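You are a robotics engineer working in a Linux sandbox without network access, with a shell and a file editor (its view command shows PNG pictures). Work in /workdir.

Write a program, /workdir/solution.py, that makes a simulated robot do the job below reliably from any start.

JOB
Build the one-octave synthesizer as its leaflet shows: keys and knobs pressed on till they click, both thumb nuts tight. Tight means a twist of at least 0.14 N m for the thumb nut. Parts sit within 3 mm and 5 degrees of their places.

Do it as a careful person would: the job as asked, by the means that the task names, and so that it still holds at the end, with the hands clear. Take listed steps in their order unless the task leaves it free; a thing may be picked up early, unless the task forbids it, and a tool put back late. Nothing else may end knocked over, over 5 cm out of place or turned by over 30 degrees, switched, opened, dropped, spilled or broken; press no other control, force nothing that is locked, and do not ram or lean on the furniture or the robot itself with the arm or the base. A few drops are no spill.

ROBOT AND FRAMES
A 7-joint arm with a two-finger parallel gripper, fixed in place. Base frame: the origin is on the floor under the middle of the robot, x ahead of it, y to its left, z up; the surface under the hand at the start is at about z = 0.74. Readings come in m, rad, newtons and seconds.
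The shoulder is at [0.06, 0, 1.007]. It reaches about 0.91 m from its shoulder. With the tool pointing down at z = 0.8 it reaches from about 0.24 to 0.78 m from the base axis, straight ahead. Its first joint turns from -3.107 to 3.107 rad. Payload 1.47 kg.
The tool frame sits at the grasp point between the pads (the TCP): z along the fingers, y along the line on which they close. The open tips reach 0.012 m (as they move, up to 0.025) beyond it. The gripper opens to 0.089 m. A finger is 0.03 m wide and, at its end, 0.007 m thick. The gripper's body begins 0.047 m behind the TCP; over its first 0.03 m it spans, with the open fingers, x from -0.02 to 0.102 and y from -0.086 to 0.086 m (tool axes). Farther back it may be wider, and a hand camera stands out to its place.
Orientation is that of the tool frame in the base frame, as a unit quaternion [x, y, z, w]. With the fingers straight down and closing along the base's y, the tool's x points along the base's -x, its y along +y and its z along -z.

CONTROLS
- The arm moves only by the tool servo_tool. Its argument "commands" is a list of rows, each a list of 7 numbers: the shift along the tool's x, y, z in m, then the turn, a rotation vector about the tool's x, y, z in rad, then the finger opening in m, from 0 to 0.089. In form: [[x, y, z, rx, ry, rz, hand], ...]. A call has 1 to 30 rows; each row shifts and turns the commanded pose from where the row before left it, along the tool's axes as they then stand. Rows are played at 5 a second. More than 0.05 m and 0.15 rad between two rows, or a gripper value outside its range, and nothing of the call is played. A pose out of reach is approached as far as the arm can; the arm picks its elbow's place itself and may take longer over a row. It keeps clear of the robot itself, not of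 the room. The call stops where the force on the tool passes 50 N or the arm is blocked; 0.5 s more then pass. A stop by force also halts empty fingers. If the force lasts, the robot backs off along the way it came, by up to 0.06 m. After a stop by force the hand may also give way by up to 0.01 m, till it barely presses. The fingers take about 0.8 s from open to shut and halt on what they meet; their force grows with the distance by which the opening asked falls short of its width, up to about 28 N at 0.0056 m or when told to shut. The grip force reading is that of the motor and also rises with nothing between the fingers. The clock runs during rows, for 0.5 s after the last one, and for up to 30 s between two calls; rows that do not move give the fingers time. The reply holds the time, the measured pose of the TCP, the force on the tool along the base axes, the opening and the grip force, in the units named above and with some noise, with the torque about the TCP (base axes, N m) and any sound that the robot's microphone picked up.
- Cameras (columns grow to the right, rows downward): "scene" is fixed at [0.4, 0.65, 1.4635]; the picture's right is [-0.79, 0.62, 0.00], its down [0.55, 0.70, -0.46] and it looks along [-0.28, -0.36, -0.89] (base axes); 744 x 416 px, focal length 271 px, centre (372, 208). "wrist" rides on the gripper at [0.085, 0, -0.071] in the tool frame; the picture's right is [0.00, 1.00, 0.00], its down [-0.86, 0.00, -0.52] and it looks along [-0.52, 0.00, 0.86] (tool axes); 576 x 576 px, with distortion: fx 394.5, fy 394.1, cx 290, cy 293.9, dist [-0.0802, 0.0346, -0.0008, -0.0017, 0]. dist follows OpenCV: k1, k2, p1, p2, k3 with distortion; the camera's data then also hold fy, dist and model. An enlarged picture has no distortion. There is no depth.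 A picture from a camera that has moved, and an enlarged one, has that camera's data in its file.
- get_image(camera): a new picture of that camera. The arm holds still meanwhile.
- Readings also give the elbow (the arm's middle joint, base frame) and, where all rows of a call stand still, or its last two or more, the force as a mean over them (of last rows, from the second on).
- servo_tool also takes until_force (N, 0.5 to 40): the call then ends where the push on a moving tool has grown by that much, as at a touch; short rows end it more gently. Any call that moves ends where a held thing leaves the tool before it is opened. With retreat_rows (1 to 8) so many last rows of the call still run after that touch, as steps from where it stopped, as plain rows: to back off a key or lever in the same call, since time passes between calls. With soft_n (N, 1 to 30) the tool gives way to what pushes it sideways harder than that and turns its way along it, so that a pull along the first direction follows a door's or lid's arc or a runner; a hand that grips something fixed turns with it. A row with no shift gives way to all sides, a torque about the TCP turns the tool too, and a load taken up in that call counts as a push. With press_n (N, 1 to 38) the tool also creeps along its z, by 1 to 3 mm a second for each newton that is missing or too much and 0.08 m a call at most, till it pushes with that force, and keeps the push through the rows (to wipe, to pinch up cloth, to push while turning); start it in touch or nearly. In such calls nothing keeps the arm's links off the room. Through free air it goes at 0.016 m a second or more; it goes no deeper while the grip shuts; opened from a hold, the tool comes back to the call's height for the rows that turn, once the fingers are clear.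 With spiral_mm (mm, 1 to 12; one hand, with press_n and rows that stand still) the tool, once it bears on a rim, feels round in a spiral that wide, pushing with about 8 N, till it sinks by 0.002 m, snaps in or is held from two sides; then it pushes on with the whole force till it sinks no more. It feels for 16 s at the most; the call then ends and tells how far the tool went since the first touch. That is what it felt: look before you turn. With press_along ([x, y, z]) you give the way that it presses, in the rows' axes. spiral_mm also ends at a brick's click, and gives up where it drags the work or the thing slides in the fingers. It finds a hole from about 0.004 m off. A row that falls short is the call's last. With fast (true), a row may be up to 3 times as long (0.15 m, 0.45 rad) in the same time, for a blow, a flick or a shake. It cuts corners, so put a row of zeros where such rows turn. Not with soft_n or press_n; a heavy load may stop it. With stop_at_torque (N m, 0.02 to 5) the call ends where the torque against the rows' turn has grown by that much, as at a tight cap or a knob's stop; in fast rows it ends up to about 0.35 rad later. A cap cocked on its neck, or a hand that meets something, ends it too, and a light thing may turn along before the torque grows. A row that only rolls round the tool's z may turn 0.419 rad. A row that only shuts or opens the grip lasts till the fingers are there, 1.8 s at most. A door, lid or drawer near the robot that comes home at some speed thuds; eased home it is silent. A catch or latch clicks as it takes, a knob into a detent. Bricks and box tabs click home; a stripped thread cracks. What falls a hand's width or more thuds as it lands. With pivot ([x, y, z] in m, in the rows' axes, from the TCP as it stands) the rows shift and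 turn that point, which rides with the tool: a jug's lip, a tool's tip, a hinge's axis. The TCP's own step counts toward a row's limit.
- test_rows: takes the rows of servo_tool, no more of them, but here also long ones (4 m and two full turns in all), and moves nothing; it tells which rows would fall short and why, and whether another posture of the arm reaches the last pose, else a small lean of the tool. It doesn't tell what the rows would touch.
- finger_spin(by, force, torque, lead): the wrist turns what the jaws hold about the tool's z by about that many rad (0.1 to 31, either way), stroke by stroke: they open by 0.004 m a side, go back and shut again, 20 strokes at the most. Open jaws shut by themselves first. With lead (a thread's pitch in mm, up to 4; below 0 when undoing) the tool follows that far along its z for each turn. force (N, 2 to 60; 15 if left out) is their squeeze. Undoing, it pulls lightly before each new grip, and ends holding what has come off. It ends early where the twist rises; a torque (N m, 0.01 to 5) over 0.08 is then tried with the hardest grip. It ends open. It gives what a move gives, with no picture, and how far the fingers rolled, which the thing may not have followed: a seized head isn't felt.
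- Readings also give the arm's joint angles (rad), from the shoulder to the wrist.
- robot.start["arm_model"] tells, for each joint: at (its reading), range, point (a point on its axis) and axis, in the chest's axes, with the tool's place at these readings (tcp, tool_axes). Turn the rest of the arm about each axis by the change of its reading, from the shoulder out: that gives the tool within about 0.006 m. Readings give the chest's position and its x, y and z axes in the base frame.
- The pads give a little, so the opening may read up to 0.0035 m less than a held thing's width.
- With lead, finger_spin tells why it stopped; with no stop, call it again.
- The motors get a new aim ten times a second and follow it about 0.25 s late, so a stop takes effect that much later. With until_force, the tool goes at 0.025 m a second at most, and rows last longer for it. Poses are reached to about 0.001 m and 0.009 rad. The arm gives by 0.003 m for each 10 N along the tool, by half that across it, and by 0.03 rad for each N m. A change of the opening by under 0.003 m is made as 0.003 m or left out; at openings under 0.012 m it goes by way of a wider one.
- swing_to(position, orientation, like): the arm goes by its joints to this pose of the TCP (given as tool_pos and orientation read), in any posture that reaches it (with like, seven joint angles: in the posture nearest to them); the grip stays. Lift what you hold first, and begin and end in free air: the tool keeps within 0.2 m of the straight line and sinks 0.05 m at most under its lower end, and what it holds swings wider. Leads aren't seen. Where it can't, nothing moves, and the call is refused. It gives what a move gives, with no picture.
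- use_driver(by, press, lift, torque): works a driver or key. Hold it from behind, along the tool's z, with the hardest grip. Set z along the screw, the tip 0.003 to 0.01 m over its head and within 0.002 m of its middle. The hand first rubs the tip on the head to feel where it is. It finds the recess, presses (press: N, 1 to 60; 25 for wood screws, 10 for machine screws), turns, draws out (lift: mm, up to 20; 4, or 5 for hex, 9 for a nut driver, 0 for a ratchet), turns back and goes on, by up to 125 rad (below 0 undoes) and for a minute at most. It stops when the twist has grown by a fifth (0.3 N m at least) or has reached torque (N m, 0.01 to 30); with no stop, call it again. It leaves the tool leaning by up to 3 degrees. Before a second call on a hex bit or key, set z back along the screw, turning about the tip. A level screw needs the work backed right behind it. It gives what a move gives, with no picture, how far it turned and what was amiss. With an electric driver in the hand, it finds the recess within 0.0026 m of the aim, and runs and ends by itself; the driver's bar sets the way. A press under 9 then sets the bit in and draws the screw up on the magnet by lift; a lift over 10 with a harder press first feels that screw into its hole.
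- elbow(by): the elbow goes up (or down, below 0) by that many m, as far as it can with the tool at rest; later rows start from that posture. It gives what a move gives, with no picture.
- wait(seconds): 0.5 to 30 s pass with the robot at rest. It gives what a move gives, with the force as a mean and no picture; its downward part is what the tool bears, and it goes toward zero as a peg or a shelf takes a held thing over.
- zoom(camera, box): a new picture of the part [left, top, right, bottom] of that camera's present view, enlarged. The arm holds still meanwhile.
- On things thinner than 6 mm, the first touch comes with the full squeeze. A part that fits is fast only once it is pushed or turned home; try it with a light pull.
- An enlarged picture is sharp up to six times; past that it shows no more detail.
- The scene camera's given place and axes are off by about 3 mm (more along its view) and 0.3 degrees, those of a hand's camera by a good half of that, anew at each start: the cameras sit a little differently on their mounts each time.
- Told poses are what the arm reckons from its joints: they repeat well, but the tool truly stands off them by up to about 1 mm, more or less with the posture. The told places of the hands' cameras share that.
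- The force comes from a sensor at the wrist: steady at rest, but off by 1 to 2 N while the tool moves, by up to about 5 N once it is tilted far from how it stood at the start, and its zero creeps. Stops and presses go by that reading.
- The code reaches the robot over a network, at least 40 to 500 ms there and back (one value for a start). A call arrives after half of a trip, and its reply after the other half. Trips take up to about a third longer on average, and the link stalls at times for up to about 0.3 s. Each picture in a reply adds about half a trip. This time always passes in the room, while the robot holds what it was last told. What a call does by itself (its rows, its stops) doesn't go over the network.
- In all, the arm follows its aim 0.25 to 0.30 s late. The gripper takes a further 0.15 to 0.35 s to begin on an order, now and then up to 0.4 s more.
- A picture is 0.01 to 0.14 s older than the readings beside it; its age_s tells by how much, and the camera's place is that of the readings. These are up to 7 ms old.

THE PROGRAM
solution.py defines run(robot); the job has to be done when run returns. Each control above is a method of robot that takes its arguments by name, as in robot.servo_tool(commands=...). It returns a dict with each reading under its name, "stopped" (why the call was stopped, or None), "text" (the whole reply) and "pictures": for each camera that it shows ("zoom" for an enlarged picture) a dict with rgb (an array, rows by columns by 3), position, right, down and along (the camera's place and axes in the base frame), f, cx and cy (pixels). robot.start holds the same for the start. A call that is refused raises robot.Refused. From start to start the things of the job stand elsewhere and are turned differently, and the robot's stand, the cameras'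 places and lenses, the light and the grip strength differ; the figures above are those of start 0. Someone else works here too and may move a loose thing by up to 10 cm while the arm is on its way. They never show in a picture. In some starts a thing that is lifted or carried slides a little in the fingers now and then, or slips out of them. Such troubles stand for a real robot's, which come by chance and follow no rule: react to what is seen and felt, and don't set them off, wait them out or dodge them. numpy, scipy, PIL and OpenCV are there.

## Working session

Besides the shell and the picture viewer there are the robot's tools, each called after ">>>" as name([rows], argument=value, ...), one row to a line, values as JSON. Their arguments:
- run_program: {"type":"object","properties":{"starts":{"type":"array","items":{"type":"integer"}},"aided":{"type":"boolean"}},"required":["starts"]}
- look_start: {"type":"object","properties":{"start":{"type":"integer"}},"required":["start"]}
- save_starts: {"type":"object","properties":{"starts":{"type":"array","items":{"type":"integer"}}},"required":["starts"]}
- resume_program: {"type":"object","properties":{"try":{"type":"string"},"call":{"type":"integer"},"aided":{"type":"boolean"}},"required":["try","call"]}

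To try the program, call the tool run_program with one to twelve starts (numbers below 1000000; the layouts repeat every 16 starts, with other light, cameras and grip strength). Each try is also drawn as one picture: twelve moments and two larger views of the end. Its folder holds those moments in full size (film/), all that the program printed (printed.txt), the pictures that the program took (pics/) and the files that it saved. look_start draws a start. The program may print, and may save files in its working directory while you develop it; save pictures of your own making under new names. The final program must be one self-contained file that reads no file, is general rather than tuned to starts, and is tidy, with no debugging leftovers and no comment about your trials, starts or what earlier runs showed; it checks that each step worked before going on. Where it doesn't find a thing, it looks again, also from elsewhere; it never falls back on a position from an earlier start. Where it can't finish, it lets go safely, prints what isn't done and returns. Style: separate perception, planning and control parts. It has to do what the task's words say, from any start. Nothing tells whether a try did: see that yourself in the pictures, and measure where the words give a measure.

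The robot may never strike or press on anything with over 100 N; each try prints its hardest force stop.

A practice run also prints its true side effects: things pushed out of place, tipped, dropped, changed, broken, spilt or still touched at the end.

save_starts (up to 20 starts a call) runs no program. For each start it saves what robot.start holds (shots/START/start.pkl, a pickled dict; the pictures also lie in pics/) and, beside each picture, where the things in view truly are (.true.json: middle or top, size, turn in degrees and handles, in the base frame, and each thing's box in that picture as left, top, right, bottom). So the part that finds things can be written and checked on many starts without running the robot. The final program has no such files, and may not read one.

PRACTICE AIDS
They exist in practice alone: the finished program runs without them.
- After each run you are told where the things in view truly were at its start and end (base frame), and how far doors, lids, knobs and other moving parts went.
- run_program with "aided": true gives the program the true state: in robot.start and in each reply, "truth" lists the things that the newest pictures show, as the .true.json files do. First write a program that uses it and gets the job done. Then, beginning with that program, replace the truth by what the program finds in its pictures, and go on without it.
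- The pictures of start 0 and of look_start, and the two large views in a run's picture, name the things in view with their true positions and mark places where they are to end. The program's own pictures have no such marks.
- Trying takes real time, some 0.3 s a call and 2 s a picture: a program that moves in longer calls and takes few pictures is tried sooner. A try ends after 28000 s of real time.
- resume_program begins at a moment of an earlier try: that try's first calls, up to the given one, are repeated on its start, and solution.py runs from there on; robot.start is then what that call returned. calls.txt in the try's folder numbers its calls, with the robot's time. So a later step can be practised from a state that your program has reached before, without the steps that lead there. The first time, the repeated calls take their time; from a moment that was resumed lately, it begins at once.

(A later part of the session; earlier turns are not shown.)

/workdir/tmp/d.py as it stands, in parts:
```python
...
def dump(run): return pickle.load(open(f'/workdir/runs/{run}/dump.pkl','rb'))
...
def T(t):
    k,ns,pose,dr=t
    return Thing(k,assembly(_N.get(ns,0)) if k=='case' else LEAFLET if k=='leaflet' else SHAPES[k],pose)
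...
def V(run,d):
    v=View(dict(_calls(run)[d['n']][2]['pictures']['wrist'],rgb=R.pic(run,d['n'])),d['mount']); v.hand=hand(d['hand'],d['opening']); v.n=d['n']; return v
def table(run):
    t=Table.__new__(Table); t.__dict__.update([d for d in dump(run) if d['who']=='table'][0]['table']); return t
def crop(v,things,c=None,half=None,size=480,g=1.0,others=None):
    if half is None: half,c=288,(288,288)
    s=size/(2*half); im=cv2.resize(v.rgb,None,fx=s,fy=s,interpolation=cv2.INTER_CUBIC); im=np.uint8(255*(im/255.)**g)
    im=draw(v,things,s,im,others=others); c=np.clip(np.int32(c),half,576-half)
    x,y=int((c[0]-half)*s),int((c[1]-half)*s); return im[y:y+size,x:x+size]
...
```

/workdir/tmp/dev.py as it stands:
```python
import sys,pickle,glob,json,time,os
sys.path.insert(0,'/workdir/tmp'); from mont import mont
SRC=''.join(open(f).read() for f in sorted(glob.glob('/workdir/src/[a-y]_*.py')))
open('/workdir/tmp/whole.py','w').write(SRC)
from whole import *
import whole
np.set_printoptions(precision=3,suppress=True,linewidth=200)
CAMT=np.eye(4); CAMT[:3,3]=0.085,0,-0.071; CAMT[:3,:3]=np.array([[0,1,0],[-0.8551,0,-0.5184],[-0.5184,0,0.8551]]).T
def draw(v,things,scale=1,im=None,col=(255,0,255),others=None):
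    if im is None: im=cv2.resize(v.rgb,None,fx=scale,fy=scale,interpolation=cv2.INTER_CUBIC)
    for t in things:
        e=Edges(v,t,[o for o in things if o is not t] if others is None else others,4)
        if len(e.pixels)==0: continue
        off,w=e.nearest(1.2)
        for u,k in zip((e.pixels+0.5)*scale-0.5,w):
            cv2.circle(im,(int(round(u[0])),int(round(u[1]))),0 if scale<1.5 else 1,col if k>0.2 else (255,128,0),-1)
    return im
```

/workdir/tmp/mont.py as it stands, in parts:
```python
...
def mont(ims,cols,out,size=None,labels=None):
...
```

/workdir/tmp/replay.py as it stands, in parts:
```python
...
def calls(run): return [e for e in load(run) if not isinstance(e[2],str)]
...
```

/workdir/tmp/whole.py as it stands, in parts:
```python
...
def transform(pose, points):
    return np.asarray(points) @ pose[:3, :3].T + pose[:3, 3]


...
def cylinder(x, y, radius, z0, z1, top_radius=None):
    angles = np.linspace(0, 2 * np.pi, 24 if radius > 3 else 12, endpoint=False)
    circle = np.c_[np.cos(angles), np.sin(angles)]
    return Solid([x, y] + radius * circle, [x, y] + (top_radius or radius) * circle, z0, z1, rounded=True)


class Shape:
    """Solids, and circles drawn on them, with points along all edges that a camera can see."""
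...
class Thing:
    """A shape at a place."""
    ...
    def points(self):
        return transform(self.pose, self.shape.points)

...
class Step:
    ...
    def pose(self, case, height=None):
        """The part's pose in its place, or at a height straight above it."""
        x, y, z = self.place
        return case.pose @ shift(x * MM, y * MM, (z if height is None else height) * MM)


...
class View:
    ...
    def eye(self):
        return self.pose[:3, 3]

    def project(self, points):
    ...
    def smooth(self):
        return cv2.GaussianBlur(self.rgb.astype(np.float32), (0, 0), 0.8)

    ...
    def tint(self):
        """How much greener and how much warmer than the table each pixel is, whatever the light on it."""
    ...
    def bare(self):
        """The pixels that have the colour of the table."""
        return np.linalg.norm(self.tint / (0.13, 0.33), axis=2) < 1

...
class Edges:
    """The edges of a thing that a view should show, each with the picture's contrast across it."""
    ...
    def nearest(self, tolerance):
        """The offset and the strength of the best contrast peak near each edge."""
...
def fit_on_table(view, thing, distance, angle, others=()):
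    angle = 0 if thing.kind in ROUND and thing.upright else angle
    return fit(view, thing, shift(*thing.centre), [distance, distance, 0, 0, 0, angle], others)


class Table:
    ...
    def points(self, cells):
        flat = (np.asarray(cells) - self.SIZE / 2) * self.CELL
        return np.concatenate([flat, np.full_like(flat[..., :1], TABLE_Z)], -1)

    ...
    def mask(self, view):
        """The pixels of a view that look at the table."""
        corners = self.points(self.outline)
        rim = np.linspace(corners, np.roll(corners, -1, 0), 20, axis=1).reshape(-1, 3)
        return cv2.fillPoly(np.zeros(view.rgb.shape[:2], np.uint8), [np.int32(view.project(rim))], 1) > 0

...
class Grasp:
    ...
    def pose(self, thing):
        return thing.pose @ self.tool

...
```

View /workdir/tmp/m.png

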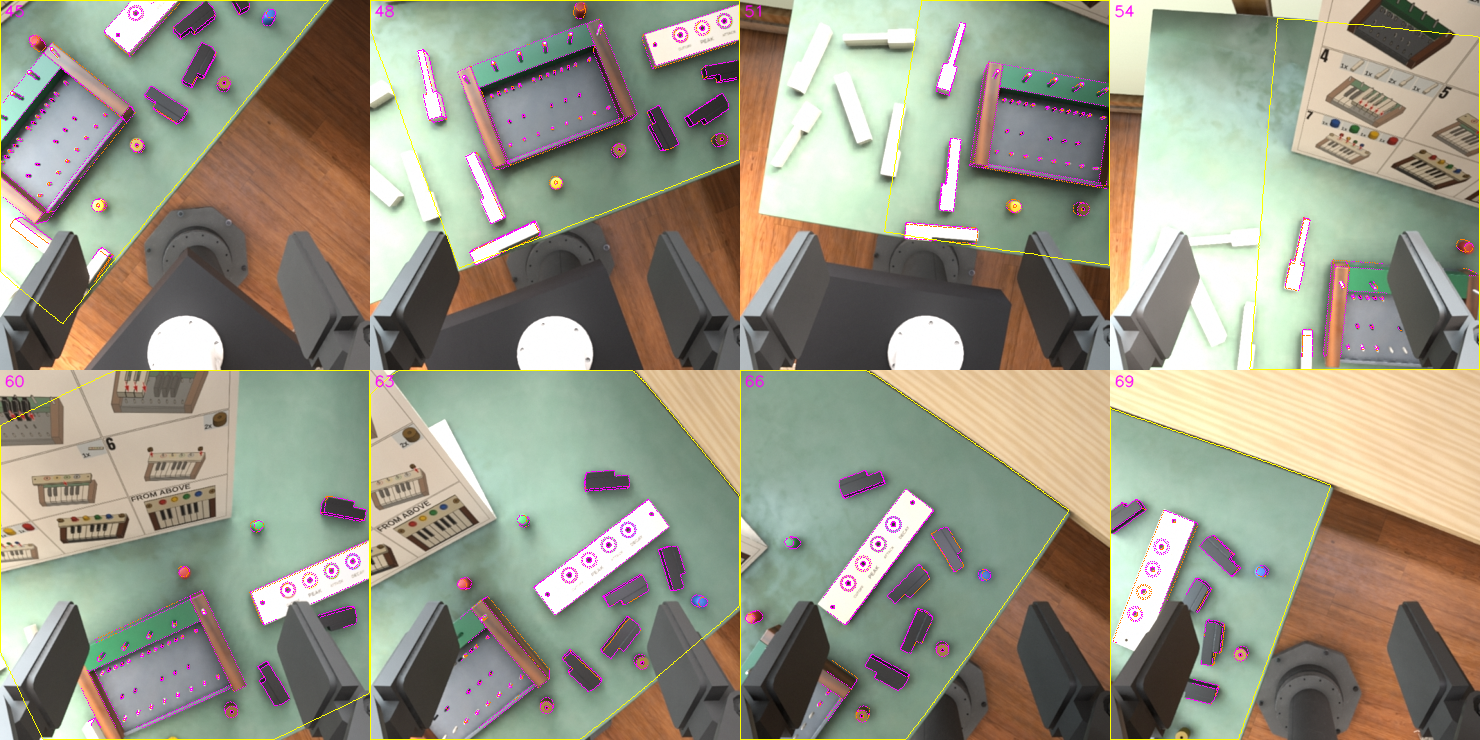

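```bash
cd /workdir; cat > tmp/t20.py <<'E'
from d import *
run='019_start36'
d=[d for d in dump(run) if d['who']=='stock'][0]
for k in (2,3):
    v=V(run,d['views'][k]); print(v.n)
    s=576/370
    pts={2:[(790,30),(800,110),(830,130),(775,190),(850,180),(870,70),(930,30),(1000,30),(1000,200),(810,60),(852,110),(893,140),(797,130),(900,38)],3:[(1200,50),(1170,150),(1160,200),(1200,200),(1240,300),(1230,260),(1280,200),(1300,180),(1210,320),(1240,237)]}[k]
    for x,y in pts:
        x=int((x-370*k)*s); y=int(y*s); print((x,y),np.round(v.smooth[y-2:y+3,x-2:x+3].mean((0,1))),v.tint[y,x],v.bare[y,x])
ims=[]
for k in (1,2,3):
    v=V(run,d['views'][k]); ims.append(v.rgb)
for k in (1,2,3):
    v=V(run,d['views'][k]); ims.append(np.uint8(np.clip(np.dstack([v.tint[...,0]*300+128]*3),0,255)))
mont([cv2.resize(i,(480,480)) for i in ims],3,'tmp/m.png',None,None)
E
python3 tmp/t20.py; cat tmp/mont.py | head -20
```

```text
51
(77, 46) [215. 226. 209.] [-0.151  0.017] False
(93, 171) [250. 255. 247.] [-0.251  0.008] False
(140, 202) [240. 255. 239.] [-0.163  0.002] False
(54, 295) [253. 255. 248.] [-0.252  0.016] False
(171, 280) [240. 255. 235.] [-0.141  0.02 ] False
(202, 108) [229. 255. 224.] [-0.049  0.018] True
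(295, 46) [203. 232. 205.] [-0.023 -0.014] True
(404, 46) [143. 165. 142.] [0.005 0.004] True
(404, 311) [133. 156. 133.] [ 0.023 -0.005] True
(108, 93) [255. 255. 255.] [-0.282 -0.003] False
(174, 171) [255. 255. 255.] [-0.281 -0.002] False
(238, 217) [255. 255. 255.] [-0.281 -0.004] False
(88, 202) [255. 255. 255.] [-0.282 -0.003] False
(249, 59) [255. 255. 255.] [-0.28  -0.003] False
54
(140, 77) [135. 160. 137.] [ 0.035 -0.021] True
(93, 233) [226. 255. 231.] [-0.062 -0.022] True
(77, 311) [254. 255. 252.] [-0.266  0.01 ] False
(140, 311) [245. 255. 245.] [-0.206 -0.   ] False
(202, 467) [248. 255. 243.] [-0.208  0.022] False
(186, 404) [245. 255. 239.] [-0.179  0.025] False
(264, 311) [216. 249. 215.] [0.003 0.003] True
(295, 280) [190. 221. 191.] [ 0.019 -0.008] True
(155, 498) [255. 255. 255.] [-0.277 -0.001] False
(202, 368) [255. 255. 255.] [-0.278 -0.   ] False
import sys,pickle,numpy as np,cv2
def mont(ims,cols,out,size=None,labels=None):
    ims=[i.copy() for i in ims]
    if size: ims=[cv2.resize(i,(size,int(size*i.shape[0]/i.shape[1])),interpolation=cv2.INTER_AREA) for i in ims]
    h=max(i.shape[0] for i in ims); w=max(i.shape[1] for i in ims)
    ims=[np.pad(i,((0,h-i.shape[0]),(0,w-i.shape[1]),(0,0))) for i in ims]
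    if labels:
        for i,l in zip(ims,labels): cv2.putText(i,str(l),(4,16),0,0.5,(255,0,255),1,cv2.LINE_AA)
    while len(ims)%cols: ims.append(np.zeros_like(ims[0]))
    m=np.vstack([np.hstack(ims[i:i+cols]) for i in range(0,len(ims),cols)])
    cv2.imwrite(out,m[:,:,::-1])
if __name__=='__main__':
    log=pickle.load(open(sys.argv[1],'rb'))
    idx=eval(sys.argv[2]); cols=int(sys.argv[3]); size=int(sys.argv[4]) if len(sys.argv)>4 else None
    mont([log[i]['pic']['rgb'] for i in idx],cols,'/workdir/tmp/m.png',size,[f"{i} {log[i]['tag']}" for i in idx])
```

View /workdir/tmp/m.png

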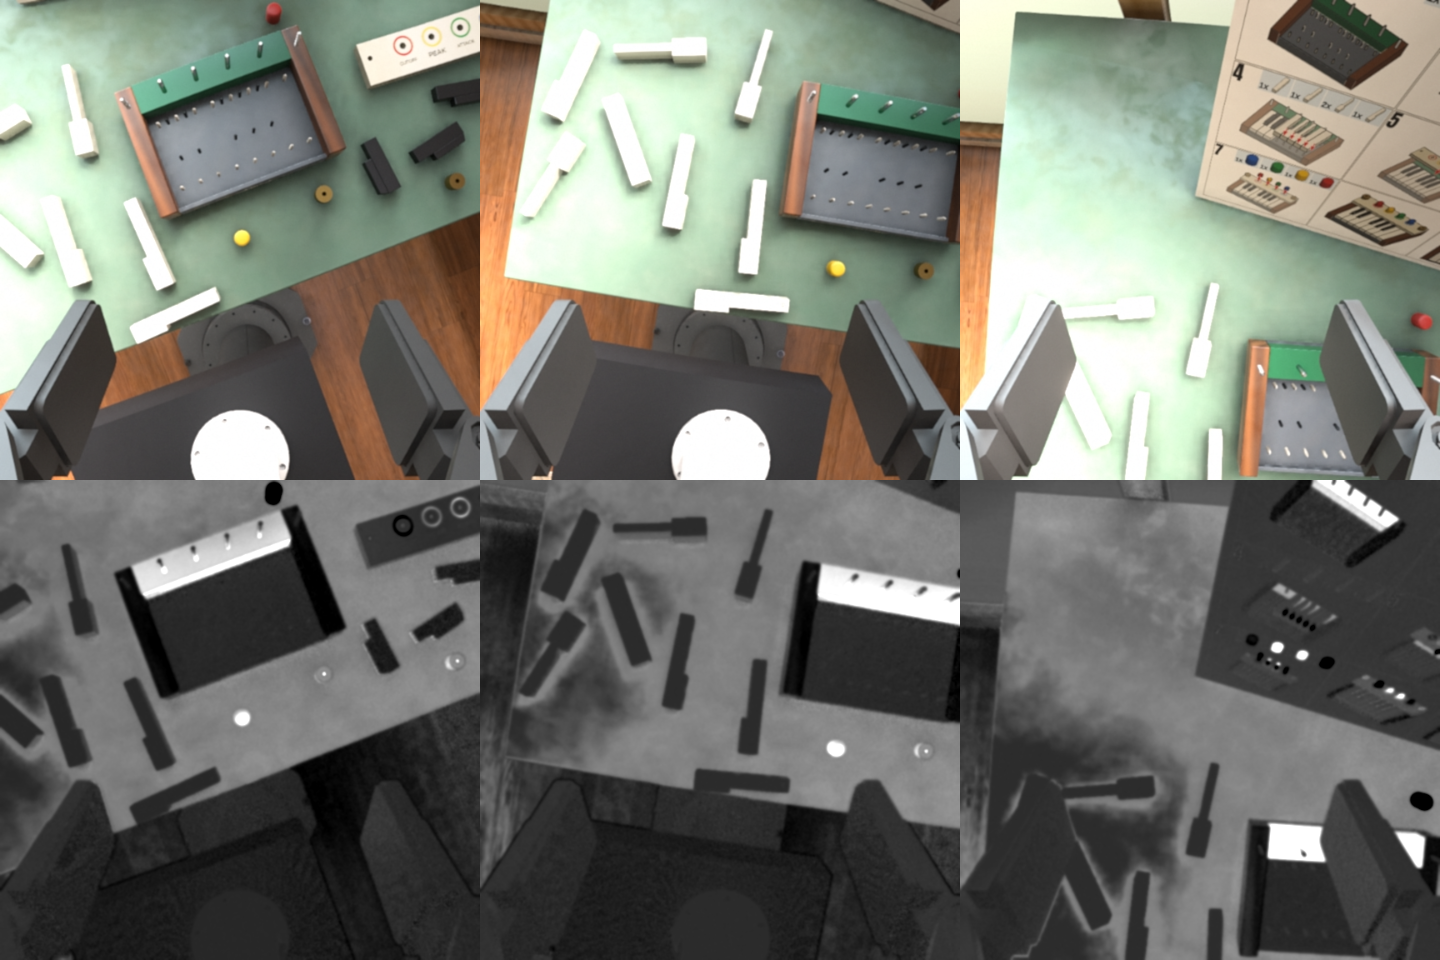

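```bash
cd /workdir; cat > tmp/t21.py <<'E'
from d import *
for run in sorted(os.listdir('runs')):
    if run[:3] not in('018','019'): continue
    D=dump(run); d=[d for d in D if d['who']=='stock'][0]; tb=table(run)
    fr=[]
    for dv in d['views']:
        v=V(run,dv); m=v.clear&tb.mask(v); fr.append((v.rgb[m][:,1]>=253).mean())
    o=tb.points(tb.outline); L=np.linalg.norm(o-np.roll(o,1,0),axis=1)[:2]
    print(run,'table',np.sort(L),'clip',np.round(fr,2), len(d['loose']))
E
python3 tmp/t21.py; for r in runs/01[789]_*; do grep -H -B4 "slipped" $r/out.txt | grep -E "pick|lower_into|put_down|slipped" | cut -c1-150; done
```

```text
018_start32 table [0.693 1.015] clip [0.05 0.04 0.   0.   0.02 0.   0.   0.   0.   0.01] 20
018_start33 table [0.693 1.018] clip [0.   0.   0.05 0.   0.07 0.05 0.02 0.   0.01 0.01 0.03] 20
018_start34 table [0.689 1.011] clip [0.   0.   0.   0.   0.   0.   0.   0.02 0.04] 20
018_start40 table [0.695 1.01 ] clip [0. 0. 0. 0. 0. 0. 0. 0. 0. 0.] 20
019_start35 table [0.689 1.011] clip [0.05 0.06 0.03 0.09 0.06 0.01 0.   0.   0.  ] 20
019_start36 table [0.69  0.795] clip [0.07 0.06 0.05 0.08 0.05 0.03 0.05 0.05 0.12] 15
019_start37 table [0.697 1.015] clip [0.05 0.04 0.04 0.   0.   0.   0.   0.   0.  ] 20
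019_start38 table [0.69  1.015] clip [0.   0.   0.   0.   0.   0.   0.   0.01 0.   0.  ] 20
019_start39 table [0.693 1.022] clip [0.08 0.01 0.01 0.   0.   0.  ] 20
019_start41 table [0.693 1.015] clip [0.02 0.03 0.05 0.1  0.05 0.03 0.01 0.   0.   0.  ] 20
019_start42 table [0.693 1.015] clip [0.01 0.04 0.05 0.08 0.06 0.06 0.03 0.   0.   0.   0.  ] 20
019_start43 table [0.707 1.015] clip [0.02 0.07 0.05 0.01 0.   0.03 0.02 0.04 0.04 0.  ] 20
019_start44 table [0.695 1.01 ] clip [0.   0.02 0.   0.09 0.07 0.04 0.01 0.01 0.   0.  ] 20
019_start45 table [0.697 1.018] clip [0.   0.   0.1  0.07 0.   0.   0.   0.  ] 20
019_start46 table [0.695 1.015] clip [0.06 0.09 0.07 0.09 0.27 0.04 0.02 0.04 0.07 0.03] 20
019_start47 table [0.7   1.011] clip [0. 0. 0. 0. 0. 0. 0. 0. 0.] 20
runs/017_start1/out.txt-  lower_into_place #661 white key 8 (C)
runs/017_start1/out.txt:white key 8 (C): the END key slipped out of the fingers
runs/018_start33/out.txt-  lower_into_place #531 white key 6 (A)
runs/018_start33/out.txt:white key 6 (A): the DGA key slipped out of the fingers
runs/018_start33/out.txt-  pick #566 <EB key [189.  595.5 749.2] up[0. 0. 1.] y49.9> <w22.5 o39 c0.00 k0>
runs/018_start33/out.txt:white key 7 (B): the EB key slipped out of the fingers
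runs/018_start40/out.txt-  lower_into_place #308 black key 5
runs/018_start40/out.txt:black key 5: the black key slipped out of the fingers
runs/019_start39/out.txt-  lower_into_place #474 white key 5 (G)
runs/019_start39/out.txt:white key 5 (G): the DGA key slipped out of the fingers
runs/019_start39/out.txt-  lower_into_place #945 white key 5 (G)
runs/019_start39/out.txt:white key 5 (G): the DGA key slipped out of the fingers
```

```bash
cd /workdir; for s in 42 45; do grep -n -E "doesn't go on" runs/019_start$s/out.txt; done; awk '/lower_into_place.*left thumb/{f=1} f{print; n++} n>48{exit}' runs/019_start42/out.txt | cut -c1-150
```

```text
330:left thumb nut: the left thumb nut doesn't go on
342:left thumb nut: the left thumb nut doesn't go on
406:left thumb nut: the left thumb nut doesn't go on
470:left thumb nut: the left thumb nut doesn't go on
534:left thumb nut: the left thumb nut doesn't go on
598:left thumb nut: the left thumb nut doesn't go on
662:left thumb nut: the left thumb nut doesn't go on
726:left thumb nut: the left thumb nut doesn't go on
790:left thumb nut: the left thumb nut doesn't go on
855:left thumb nut: the left thumb nut doesn't go on
990:red knob: the red knob doesn't go on
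1054:red knob: the red knob doesn't go on
  lower_into_place #626 left thumb nut
    fit #630 see_held thumb nut s0.88 mm[0. 0. 0.] deg[-0. -0.  0.]
    fit #630 see_held thumb nut s1.00 mm[-0.6  0.   0.4] deg[ 0.  -2.8  0. ]
    fit #630 see_case case s0.82 mm[-0.   0.2  0. ] deg[ 0.   0.  -0.4]
    fit #633 see_held thumb nut s1.00 mm[-0.  0.  0.] deg[-0. -0.  0.]
    fit #633 see_held thumb nut s1.00 mm[-0.2 -0.   0.2] deg[0.  0.1 0. ]
    fit #633 see_case case s0.83 mm[ 0.4  0.1 -0.2] deg[0. 0. 0.]
      #635 servo_tool t1027.6 z87.0 F[-0.2, 0.3, 0.8] w0.0209 stopped in row 8: the force on the tool chang 
      #637 servo_tool t1031.0 z87.0 F[-0.1, 0.2, 0.3] w0.0209 stopped in row 4: the force on the tool chang 
      #639 servo_tool t1034.3 z87.0 F[-0.4, 0.2, 0.3] w0.0209 stopped in row 4: the force on the tool chang 
    fit #642 see_held thumb nut s1.00 mm[0. 0. 0.] deg[-0.  0.  0.]
    fit #642 see_held thumb nut s1.00 mm[-0.2 -0.   0.2] deg[0.  0.2 0. ]
    DEV at thumb nut [-0.3 -0.  10.3] [ 0.2 -0.1 59.8] under 57.4
    fit #646 see_held thumb nut s1.00 mm[0. 0. 0.] deg[-0. -0.  0.]
    fit #646 see_held thumb nut s1.00 mm[-0.1 -0.   0.2] deg[0. 0. 0.]
    fit #646 see_case case s0.84 mm[-0.2 -0.2  0.1] deg[0. 0. 0.]
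      #648 servo_tool t1046.7 z87.0 F[-0.3, 0.0, 0.4] w0.0209 stopped in row 9: the force on the tool chang 
      #650 servo_tool t1050.0 z87.0 F[-0.1, 0.1, 0.5] w0.0209 stopped in row 3: the force on the tool chang 
      #652 servo_tool t1053.2 z87.0 F[-0.1, 0.2, 0.4] w0.0209 stopped in row 3: the force on the tool chang 
    fit #655 see_held thumb nut s1.00 mm[ 0. -0.  0.] deg[-0.  0.  0.]
    fit #655 see_held thumb nut s1.00 mm[-0.2 -0.   0.2] deg[0.  0.1 0. ]
    DEV at thumb nut [-0.   0.7 10.3] [ 0.2 -0.1 59.9] under 57.3
    fit #659 see_held thumb nut s1.00 mm[0. 0. 0.] deg[-0.  0.  0.]
    fit #659 see_held thumb nut s1.00 mm[-0.1 -0.   0.2] deg[ 0. -0.  0.]
    fit #659 see_case case s0.83 mm[0.1 0.1 0.2] deg[ 0.  0. -0.]
      #661 servo_tool t1065.0 z86.9 F[-0.5, -0.3, 0.7] w0.0209 stopped in row 7: the force on the tool chang 
      #663 servo_tool t1068.2 z86.9 F[-0.3, -0.3, 0.7] w0.0209 stopped in row 4: the force on the tool chang 
      #665 servo_tool t1071.6 z86.9 F[-0.5, -0.2, 0.4] w0.0209 stopped in row 4: the force on the tool chang 
    fit #668 see_held thumb nut s1.00 mm[-0.  0. -0.] deg[-0.  0.  0.]
    fit #668 see_held thumb nut s1.00 mm[-0. -0. -0.] deg[ 0.  -0.4  0. ]
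    DEV at thumb nut [-0.2  1.4  9.9] [ 0.1 -0.  59.7] under 56.9
    fit #672 see_held thumb nut s1.00 mm[0. 0. 0.] deg[-0.  0.  0.]
    fit #672 see_held thumb nut s1.00 mm[-0.1 -0.   0.1] deg[ 0.  -0.2  0. ]
    fit #672 see_case case s0.81 mm[-0.1  0.1 -0.1] deg[ 0.  0. -0.]
      #674 servo_tool t1084.0 z86.3 F[-1.0, -0.4, 0.4] w0.0209 stopped in row 10: the force on the tool chan 
      #676 servo_tool t1087.3 z86.5 F[-1.3, -0.4, 0.4] w0.0209 stopped in row 4: the force on the tool chang 
      #678 servo_tool t1090.7 z86.3 F[-1.1, -0.4, 0.2] w0.0209 stopped in row 4: the force on the tool chang 
    fit #681 see_held thumb nut s0.97 mm[ 0. -0.  0.] deg[-0.  0.  0.]
    fit #681 see_held thumb nut s1.00 mm[-0.1 -0.   0.1] deg[ 0.  -0.3  0. ]
    DEV at thumb nut [-0.6 -1.3  9.5] [ 0.1  0.1 59.6] under 56.6
    fit #685 see_held thumb nut s1.00 mm[ 0. -0.  0.] deg[-0.  0.  0.]
    fit #685 see_held thumb nut s1.00 mm[-0.2 -0.   0.2] deg[ 0.  -0.2  0. ]
    fit #685 see_case case s0.83 mm[0. 0. 0.] deg[0. 0. 0.]
      #687 servo_tool t1103.1 z87.1 F[-0.2, -0.1, 0.6] w0.0209 stopped in row 9: the force on the tool chang 
      #689 servo_tool t1106.5 z87.1 F[-0.2, -0.5, 0.4] w0.0209 stopped in row 4: the force on the tool chang 
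      #691 servo_tool t1109.8 z87.1 F[-0.2, -0.1, 0.6] w0.0209 stopped in row 3: the force on the tool chang 
    fit #694 see_held thumb nut s1.00 mm[ 0. -0. -0.] deg[-0.  0.  0.]
    fit #694 see_held thumb nut s1.00 mm[-0.2 -0.1  0.2] deg[ 0.  -0.2  0. ]
    DEV at thumb nut [ 1.1  0.3 10.2] [ 0.1  0.1 59.5] under 57.2
```

```bash
cd /workdir; for r in runs/01[89]_*; do echo $r $(awk '/lower_into_place/{if(k)printf "%s%d ",k,n; k=substr($3,1,1); n=0} /DEV at/{n++} END{printf "%s%d",k,n}' $r/out.txt); done
```

```text
runs/018_start32 b1 b1 b1 b1 b1 w1 w1 w1 w1 w1 w1 w1 w1 p1 l4 r1 r1 y1 g1 b1
runs/018_start33 b1 b1 b1 b1 b1 w1 w1 w1 w1 w2 w0 w1 w1 w1 p1 l4 r2 r1 y1 g1 b4
runs/018_start34 b1 b1 b1 b1 b1 w1 w1 w1 w1 w1 w1 w1 w1 p1 l2 r2 r1 y1 g1 b1
runs/018_start40 b1 b1 b1 b1 b0 b1 w1 w1 w1 w1 w4 w1 w1 w1 p1 l4 r2 r4 y2 g1 b1
runs/019_start35 b1 b1 b1 b1 b1 w1 w1 w1 w1 w1 w1 w1 w1 p1 l1 r2
runs/019_start36 b1 b1 b1 b1 b1 w1 w1 w1
runs/019_start37 0
runs/019_start38 b1 b1 b1 b1 b1 w1 w1 w1 w1 w1 w1 w1 w1 p1 l1 r1 r1 y1 g1 b1
runs/019_start39 b1 b1 b1 b1 b1 w1 w1 w1 w1 w0 w1 w6 w6 w6 w6 w0
runs/019_start41 0
runs/019_start42 b1 b1 b1 b1 b1 w1 w1 w1 w1 w1 w1 w1 w1 p1 l6 l4 r2 r1 y1 g1 b1
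runs/019_start43 b1
runs/019_start44 b1 b1 b1 b1 b1 w1 w1 w1 w1 w1 w1 w1 w1 p1 l4 r4 r4 y1 g2 b1
runs/019_start45 b1 b1 b1 b1 b1 w1 w1 w1 w1 w1 w1 w1 w1 p1 l6 l6 l6 l6 l6 l6 l6 l6 l6 l4 r2 r6 r6 r4 y4 g1 b4
runs/019_start46 0
runs/019_start47 b1 b1 b1 b1 b1 w1 w1 w1 w1 w1 w1 w1 w1 p1 l1 r1 r1 y1 g1 b1
```

```bash
cd /workdir; cat tmp/t17.py | head -40; python3 - <<'E'
import sys; sys.path.insert(0,'tmp')
from d import *
L=R.calls('019_start42'); print(L[633][2].keys()); 
for t in L[633][2]['truth']: print(t)
E
```

```text
"""believed offset of engaged parts under calibration variants"""
from d import *
import collections,whole
src=open('/workdir/tmp/whole.py').read()
i=src.index('def calibrate(views'); j=src.index('class World')
ns=dict(whole.__dict__); exec(src[i:j].replace('1, 1, 0.0007, 1]','1, 1, 0.00001, 1]'),ns); cal2=ns['calibrate']
D=collections.defaultdict(list)
for run in sys.argv[1:]:
    ds=dump(run); seen={}
    for d in ds:
        if d['who']=='calibrate': seen.setdefault(d['view']['n'],d)
    first=list(seen.values())
    m2,c2=cal2([V(run,d['view']) for d in first],T(first[0]['thing']))
    m1=[d for d in ds if d['who']=='see_case'][0]['view']['mount']
    print(run,difference(np.eye(4),m1)*1000,difference(np.eye(4),m2)*1000)
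    by={}
    for d in ds:
        if d['who']=='gripped': g=d; slid=False
        if d['who']=='see_case': c=d; by[len(T(d['out']).shape.solids)]=[g,d,None]
        if d['who']=='see_held' and by: by[max(by)][2]=d if d['n']>by[max(by)][1]['n'] and (by[max(by)][2] is None or by[max(by)][2]['n']==d['n']) else by[max(by)][2]
    for i,(g,c,e) in enumerate(by.values()):
        step=STEPS[i]; k='knob' if 'knob' in step.kind else 'white' if step.kind in WHITE_ORDER else step.kind
        for name,m,zr in (('old',m1,0.0015),('m2 free',m2,0.0015),('m2 fix',m2,0),('m1 fix',m1,0)):
            vg=V(run,dict(g['view'],mount=m)); r=fit_on_table(vg,T(g['out']),0.002,0.02); held=inverse(vg.hand.pose)@r.thing.pose
            vc=V(run,dict(c['view'],mount=m)); case=T(c['out']); case.pose=case.pose.copy()
            if name!='old': case.pose[2,3]=TABLE_Z
            case=fit(vc,case,case.pose,[0.002,0.002,zr,0,0,0.012],[r.thing.at(vc.hand.pose@held)]).thing
            p=(inverse(case.pose)@e['view']['hand']@held)[:2,3]*1000-step.place[:2]
            D[k,name].append(np.r_[p,(case.pose[2,3]-TABLE_Z)*1000])
for k in sorted(D): print(k,len(D[k]),np.round(np.mean(D[k],0),2),np.round(np.std(D[k],0),2))
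dict_keys(['stopped', 'taken', 'truth', 'pictures'])
{'name': 'knob panel', 'centre': [0.496, 0.297, 0.781], 'size': [0.235, 0.056, 0.012], 'yaw': -45.0, 'tilt': 0, 'foot_top_z': [0.775, 0.787]}
{'name': 'black piano key', 'centre': [0.497, 0.233, 0.77], 'size': [0.012, 0.072, 0.028], 'yaw': -45.0, 'tilt': 0, 'foot_top_z': [0.756, 0.784]}
{'name': 'black piano key', 'centre': [0.431, 0.299, 0.77], 'size': [0.012, 0.072, 0.028], 'yaw': -45.0, 'tilt': 0, 'foot_top_z': [0.756, 0.784]}
{'name': 'black piano key', 'centre': [0.464, 0.266, 0.77], 'size': [0.012, 0.072, 0.028], 'yaw': -45.0, 'tilt': 0, 'foot_top_z': [0.756, 0.784]}
{'name': 'black piano key', 'centre': [0.481, 0.249, 0.77], 'size': [0.012, 0.072, 0.028], 'yaw': -45.0, 'tilt': 0, 'foot_top_z': [0.756, 0.784]}
{'name': 'black piano key', 'centre': [0.414, 0.316, 0.77], 'size': [0.012, 0.072, 0.028], 'yaw': -45.0, 'tilt': 0, 'foot_top_z': [0.756, 0.784]}
{'name': 'white cf piano key', 'centre': [0.391, 0.309, 0.765], 'size': [0.022, 0.115, 0.018], 'yaw': -45.0, 'tilt': 0, 'foot_top_z': [0.756, 0.774]}
{'name': 'white dga piano key', 'centre': [0.407, 0.292, 0.765], 'size': [0.022, 0.115, 0.018], 'yaw': -45.0, 'tilt': 0, 'foot_top_z': [0.756, 0.774]}
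{'name': 'white eb piano key', 'centre': [0.424, 0.276, 0.765], 'size': [0.022, 0.115, 0.018], 'yaw': -45.0, 'tilt': 0, 'foot_top_z': [0.756, 0.774]}
{'name': 'white cf piano key', 'centre': [0.44, 0.259, 0.765], 'size': [0.022, 0.115, 0.018], 'yaw': -45.0, 'tilt': 0, 'foot_top_z': [0.756, 0.774]}
{'name': 'white dga piano key', 'centre': [0.474, 0.226, 0.765], 'size': [0.022, 0.115, 0.018], 'yaw': -45.0, 'tilt': 0, 'foot_top_z': [0.756, 0.774]}
{'name': 'white dga piano key', 'centre': [0.457, 0.242, 0.765], 'size': [0.022, 0.115, 0.018], 'yaw': -45.0, 'tilt': 0, 'foot_top_z': [0.756, 0.774]}
{'name': 'white eb piano key', 'centre': [0.49, 0.209, 0.765], 'size': [0.022, 0.115, 0.018], 'yaw': -45.0, 'tilt': 0, 'foot_top_z': [0.756, 0.774]}
{'name': 'white end piano key', 'centre': [0.507, 0.193, 0.765], 'size': [0.022, 0.115, 0.018], 'yaw': -45.0, 'tilt': 0, 'foot_top_z': [0.756, 0.774]}
{'name': 'thumb nut', 'centre': [0.426, 0.378, 0.813], 'size': [0.021, 0.02, 0.015], 'yaw': -44.0, 'tilt': 3, 'foot_top_z': [0.805, 0.821]}
{'name': 'thumb nut', 'centre': [0.5, 0.006, 0.747], 'size': [0.021, 0.02, 0.015], 'yaw': -88.0, 'tilt': 0, 'foot_top_z': [0.74, 0.755]}
```

```bash
cd /workdir; cat > tmp/t22.py <<'E'
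from d import *
for run in sorted(os.listdir('runs')):
    if run[:3] not in('018','019'): continue
    D=dump(run); L=R.calls(run); out=[]; last=None
    for i,d in enumerate(D):
        if d['who'] in('gripped','see_held') and d['thing'][0]=='thumb nut' and (d['who']=='gripped' or np.any(d['reach'])):
            t=T(d['out']); tr=[x for x in L[d['n']][2]['truth'] if x['name']=='thumb nut']
            if not tr: continue
            x=min(tr,key=lambda x:np.linalg.norm(x['centre']-t.centre))
            if d['who']=='gripped': k=0; out.append('\n   ')
            k+=1
            if k<=3:
                H=d['view']['hand']; e=(t.centre-x['centre'])@H[:3,:3]*1000
                out.append(f"#{d['n']} s{d['support']:.2f} true{x['tilt']} est{np.degrees(np.arccos(min(1,t.pose[2,2]))):.1f} hand{np.degrees(np.arctan2(H[2,0],-H[2,2])):.1f} e{np.round(e,1)} |")
    print(run,*out[:20])
E
python3 tmp/t22.py
```

```text
018_start32 
    #663 s0.87 true0 est0.0 hand0.0 e[-1.5  0.4  0.3] | #668 s0.97 true0 est2.5 hand0.1 e[-2.1  0.6 -0.3] | #671 s1.00 true1 est2.3 hand0.0 e[-1.7  0.5 -0.2] | 
    #732 s0.91 true1 est0.0 hand0.0 e[-1.4 -0.   0.3] | #739 s1.00 true1 est2.2 hand0.2 e[-2.1  0.6 -0.5] | #742 s0.97 true2 est0.3 hand2.3 e[-1.6  0.2 -0.6] |
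018_start33 
    #678 s0.94 true1 est0.0 hand-0.1 e[-0.6 -1.   0.3] | #683 s0.94 true1 est2.6 hand-0.0 e[ 0.1 -0.  -0.5] | #686 s0.97 true1 est2.5 hand-0.1 e[-0.  -0.5 -0.3] | 
    #750 s0.87 true1 est0.0 hand0.1 e[ 0.4 -0.8  0.3] | #755 s1.00 true1 est2.6 hand0.1 e[-0.3 -0.3 -0.5] | #758 s1.00 true1 est2.5 hand0.1 e[-0.  -0.1 -0.4] |
018_start34 
    #664 s0.90 true1 est0.0 hand-0.0 e[-1.1  0.2  0.3] | #669 s0.97 true1 est2.6 hand0.1 e[-1.7 -0.8 -0.3] | #673 s1.00 true1 est2.8 hand-0.2 e[-2.  -0.6  0.3] | 
    #710 s0.91 true0 est0.0 hand-0.1 e[-1.5 -0.8  0.3] | #715 s0.97 true0 est2.5 hand0.0 e[-1.5  0.1 -0.1] | #718 s0.97 true3 est0.4 hand2.7 e[-1.8 -0.8  0.7] |
018_start40 
    #724 s0.84 true0 est0.0 hand0.3 e[-1.5  0.3  0.3] | #729 s0.94 true0 est2.7 hand0.1 e[-1.1  0.1 -0.2] | #732 s1.00 true0 est2.2 hand0.4 e[-2.2  0.7 -0.9] | 
    #794 s0.84 true1 est0.0 hand-0.0 e[-1.4  0.1  0.3] | #799 s0.88 true0 est2.1 hand0.2 e[-1.4 -0.4 -0.2] | #802 s0.88 true1 est2.8 hand-0.1 e[-1.9  0.7 -0.6] |
019_start35 
    #623 s0.88 true1 est0.0 hand0.0 e[-0.   0.5  0.3] | #628 s1.00 true1 est2.4 hand0.1 e[-1.4  0.5  0.4] | #631 s0.97 true1 est2.5 hand0.0 e[-1.3  0.6 -0.1] | 
    #655 s0.84 true1 est0.0 hand-0.1 e[-0.5  0.2  0.3] | #660 s0.91 true1 est3.1 hand-0.2 e[-0.9  1.2 -0.2] | #663 s0.88 true3 est0.1 hand3.0 e[-1.1  0.7  0.2] |
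019_start36
019_start37
019_start38 
    #685 s0.94 true0 est0.0 hand0.1 e[-1.5  0.3  0.3] | #690 s0.97 true1 est2.6 hand0.1 e[-1.7 -0.7  0.1] | #693 s0.97 true1 est2.8 hand0.0 e[-1.9 -0.4 -0.1] | 
    #716 s0.94 true0 est0.0 hand-0.2 e[-0.6 -0.4  0.3] | #721 s0.94 true1 est3.1 hand-0.1 e[-1.  -0.8 -0.2] | #724 s1.00 true3 est0.8 hand3.1 e[-2.  -0.7  0. ] |
019_start39
019_start41
019_start42 
    #625 s0.94 true1 est0.0 hand-0.3 e[-0.1  0.1  0.3] | #630 s1.00 true1 est2.7 hand-0.1 e[-1.   0.  -0.1] | #633 s1.00 true3 est0.3 hand2.8 e[-1.2  0.5  0.5] | 
    #723 s0.94 true0 est0.0 hand0.0 e[-0.3  0.2 -0.7] | #728 s1.00 true0 est2.8 hand0.0 e[-0.7  0.3 -0.1] | #731 s1.00 true0 est2.8 hand-0.1 e[-0.6  0.2  0.3] | 
    #794 s0.94 true0 est0.0 hand-0.1 e[-0.4  0.4  0.3] | #799 s0.97 true1 est2.6 hand0.0 e[-0.9  0.3 -0.3] | #802 s0.97 true3 est0.2 hand2.6 e[-0.9 -0.1  0.5] |
019_start43
019_start44 
    #620 s0.97 true0 est0.0 hand0.1 e[-0.2  0.   0.3] | #625 s1.00 true0 est2.6 hand-0.0 e[-1.4  0.7 -0.3] | #628 s1.00 true0 est2.6 hand-0.0 e[-0.9  0.5  0. ] | 
    #690 s0.91 true1 est0.0 hand0.2 e[-1.3  0.6  0.3] | #695 s1.00 true1 est2.7 hand0.1 e[-1.2 -0.2  0. ] | #698 s0.97 true1 est2.6 hand0.5 e[-1.3  0.7  0.1] |
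019_start45 
    #646 s0.84 true1 est0.0 hand-0.1 e[-0.5 -0.8  0.3] | #653 s0.91 true1 est2.9 hand-0.2 e[-1.5 -0.2 -0.1] | #658 s0.97 true1 est2.7 hand-0.1 e[-0.8 -0.4 -0.2] | 
    #750 s0.84 true0 est0.0 hand-0.1 e[-0.5 -0.5 -0.7] | #755 s0.90 true0 est2.8 hand-0.0 e[-0.4 -0.3  0.5] | #759 s0.94 true0 est2.8 hand0.0 e[-0.9  0.2  0.3] | 
    #850 s0.87 true0 est0.0 hand0.1 e[-0.6 -0.1 -0.7] | #855 s0.94 true0 est2.9 hand0.1 e[-0.3 -0.3  0.2] | #858 s0.94 true0 est2.7 hand0.1 e[-0.8  0.  -0.5] | 
    #952 s0.81 true0 est0.0 hand-0.1 e[-0.4  0.4  0.3] | #957 s0.94 true0 est2.6 hand-0.0 e[-0.6 -0.3 -0.3] | #960 s0.94 true0 est2.8 hand-0.2 e[-0.8 -0.1  0.3] | 
    #1054 s0.81 true1 est0.0 hand-0.2 e[-0.7  0.2  0.3] | #1059 s0.97 true1 est2.6 hand-0.2 e[-0.8  0.2  0.2] | #1062 s1.00 true1 est2.7 hand-0.2 e[-0.6 -0.  -0.4] |
019_start46
019_start47 
    #633 s0.97 true0 est0.0 hand-0.2 e[ 0.3 -0.1  0.3] | #640 s0.94 true1 est2.8 hand-0.4 e[-1.1 -0.7 -0.2] | #643 s0.91 true1 est2.4 hand-0.1 e[-1.4 -0.7 -0.3] | 
    #665 s0.91 true0 est0.0 hand-0.2 e[-0.1  0.4  0.3] | #670 s0.94 true1 est3.0 hand-0.3 e[-0.2 -0.4  0.2] | #673 s0.88 true3 est0.2 hand2.9 e[-0.7 -0.3  0.5] |
```

```bash
cd /workdir; cat > tmp/t23.py <<'E'
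from d import *
ims=[]
for run,n,who in(('019_start42',625,'gripped'),('019_start45',646,'gripped'),('019_start47',633,'gripped')):
    D=dump(run); d=[d for d in D if d['n']==n and d['who']==who][0]; v=V(run,d['view']); t=T(d['out'])
    ims.append(crop(v,[t],v.project(t.centre),55,400,g=0.7))
for run,n,who in(('019_start42',625,'gripped'),('019_start45',646,'gripped'),('019_start47',633,'gripped')):
    D=dump(run); d=[d for d in D if d['n']<n and d['who']=='inspect'][-1]; v=V(run,d['view']); t=T(d['out'])
    ims.append(crop(v,[],v.project(t.centre),40,400,g=0.7))
mont(ims,3,'tmp/m.png')
E
python3 tmp/t23.py
```

```text
(no output)
```

View /workdir/tmp/m.png

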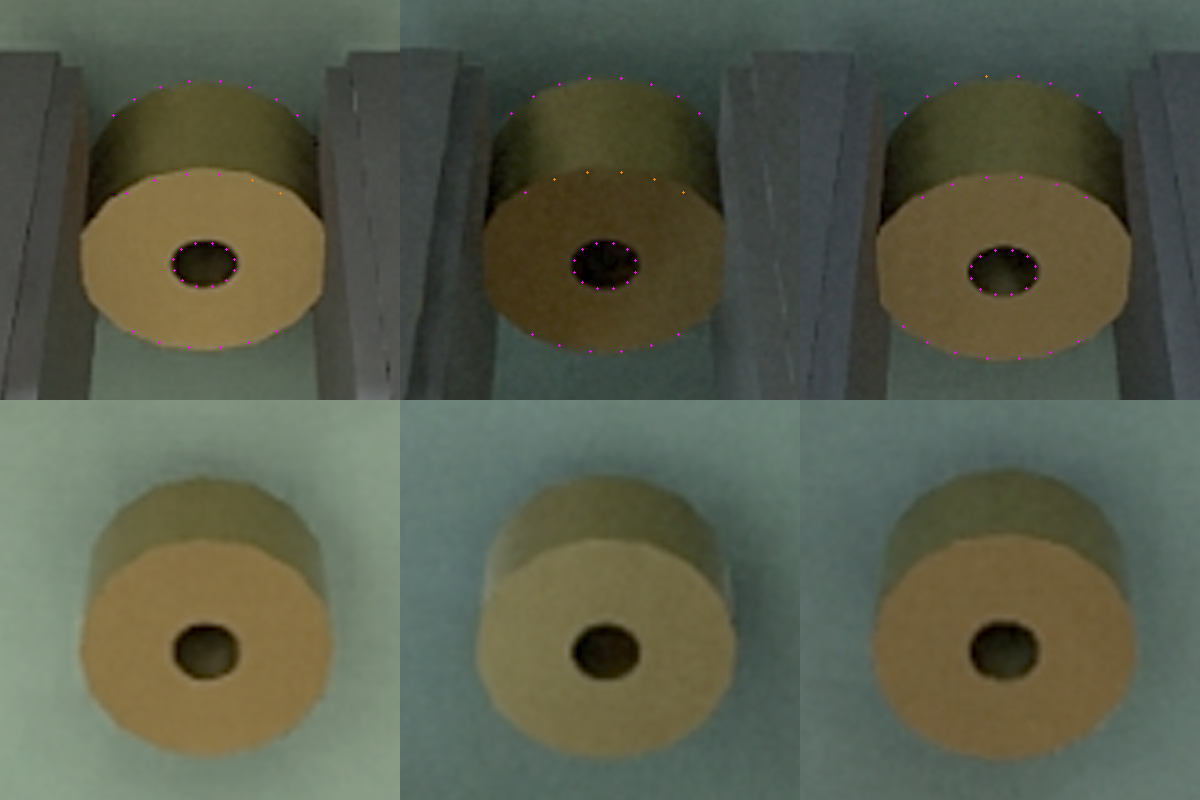

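```bash
cd /workdir; cat > tmp/t24.py <<'E'
from d import *
def collect(kindtest):
    out=[]
    for run in sorted(os.listdir('runs')):
        if run[:3] not in('018','019'): continue
        D=dump(run); c=0
        for d in D:
            if d['who'] in('gripped','inspect') and kindtest(d['thing'][0]) and c<8:
                out.append((V(run,d['view']),T(d['out']),d['who'])); c+=1
    return out
def solve(items,make,p0,names):
    p=np.array(p0,float)
    for it in range(4):
        A=np.zeros((len(p),len(p))); b=np.zeros(len(p)); res=[]; sup=[]
        sh=make(p); shs=[make(p+0.05*np.eye(len(p))[i]) for i in range(len(p))]
        for j,(v,t,who) in enumerate(items):
            t=Thing(t.kind,sh,t.pose); r=fit_on_table(v,t,0.001,0); t=r.thing; items[j]=(v,t,who); sup.append(r.support)
            e=Edges(v,t,(),6); off,w=e.nearest(1.5)
            idx=[np.argmin(np.linalg.norm(sh.points-o,axis=1)) for o in e.own]
            J=np.stack([((transform(t.pose,s.points[[np.argmin(np.linalg.norm(s.points-o,axis=1)) for o in e.own]])-e.points)*e.rate).sum(1)/0.05 for s in shs],1)
            N=e.rate[:,:2]*1e-3; sw=np.sqrt(w)[:,None]; Q=np.linalg.qr(N*sw)[0]; P=lambda X:X-Q@(Q.T@X)
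            Jw=P(J*sw); ow=P(off[:,None]*sw)[:,0]; A+=Jw.T@Jw; b+=Jw.T@ow; res.append(np.sqrt((ow**2).sum()/w.sum()))
        print(dict(zip(names,np.round(p,2))),'rms',np.round(np.mean(res),3),'sup',np.round(np.mean(sup),3),np.round(np.sqrt(np.diag(np.linalg.inv(A+1e-6*np.eye(len(p))))),3))
        p=p+np.linalg.solve(A+1*np.eye(len(p)),b)
nuts=collect(lambda k:k=='thumb nut')
solve(nuts,lambda p:Shape([cylinder(0,0,p[0],p[1],p[2]),cylinder(0,0,6.3,0,p[1])],[(0,0,p[2],p[3])],spacing=4),[10.3,3,15,2.7],'R z0 z1 r'.split())
knobs=collect(lambda k:'knob' in k)
solve(knobs,lambda p:Shape([cylinder(0,0,p[0],0,p[1],top_radius=p[4]),cylinder(0,0,p[4],p[1],p[2],top_radius=p[3])],spacing=4),[9.4,16,18,7.4,9.4],'R z0 z1 r Rt'.split())
ims=[crop(v,[t],v.project(t.centre),50,370,g=0.7) for v,t,w in knobs[:40:5]]
mont(ims,4,'tmp/m.png')
E
python3 tmp/t24.py
```

```text
{'R': np.float64(10.3), 'z0': np.float64(3.0), 'z1': np.float64(15.0), 'r': np.float64(2.7)} rms 0.496 sup 0.933 [0.057 0.749 0.642 0.025]
{'R': np.float64(10.44), 'z0': np.float64(4.74), 'z1': np.float64(15.89), 'r': np.float64(2.79)} rms 0.241 sup 0.983 [0.053 0.647 0.562 0.024]
{'R': np.float64(10.41), 'z0': np.float64(5.65), 'z1': np.float64(16.61), 'r': np.float64(2.78)} rms 0.241 sup 0.981 [0.016 0.085 0.061 0.017]
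{'R': np.float64(10.42), 'z0': np.float64(5.52), 'z1': np.float64(16.49), 'r': np.float64(2.78)} rms 0.231 sup 0.983 [0.016 0.086 0.062 0.017]
{'R': np.float64(9.4), 'z0': np.float64(16.0), 'z1': np.float64(18.0), 'r': np.float64(7.4), 'Rt': np.float64(9.4)} rms 0.545 sup 0.783 [0.037 0.15  0.065 0.018 0.051]
{'R': np.float64(9.67), 'z0': np.float64(15.2), 'z1': np.float64(17.56), 'r': np.float64(7.49), 'Rt': np.float64(9.59)} rms 0.485 sup 0.794 [0.035 0.153 0.062 0.018 0.048]
{'R': np.float64(9.72), 'z0': np.float64(14.98), 'z1': np.float64(17.45), 'r': np.float64(7.54), 'Rt': np.float64(9.62)} rms 0.478 sup 0.795 [0.035 0.158 0.062 0.017 0.048]
{'R': np.float64(9.73), 'z0': np.float64(15.01), 'z1': np.float64(17.43), 'r': np.float64(7.57), 'Rt': np.float64(9.62)} rms 0.478 sup 0.792 [0.035 0.157 0.062 0.017 0.048]
```

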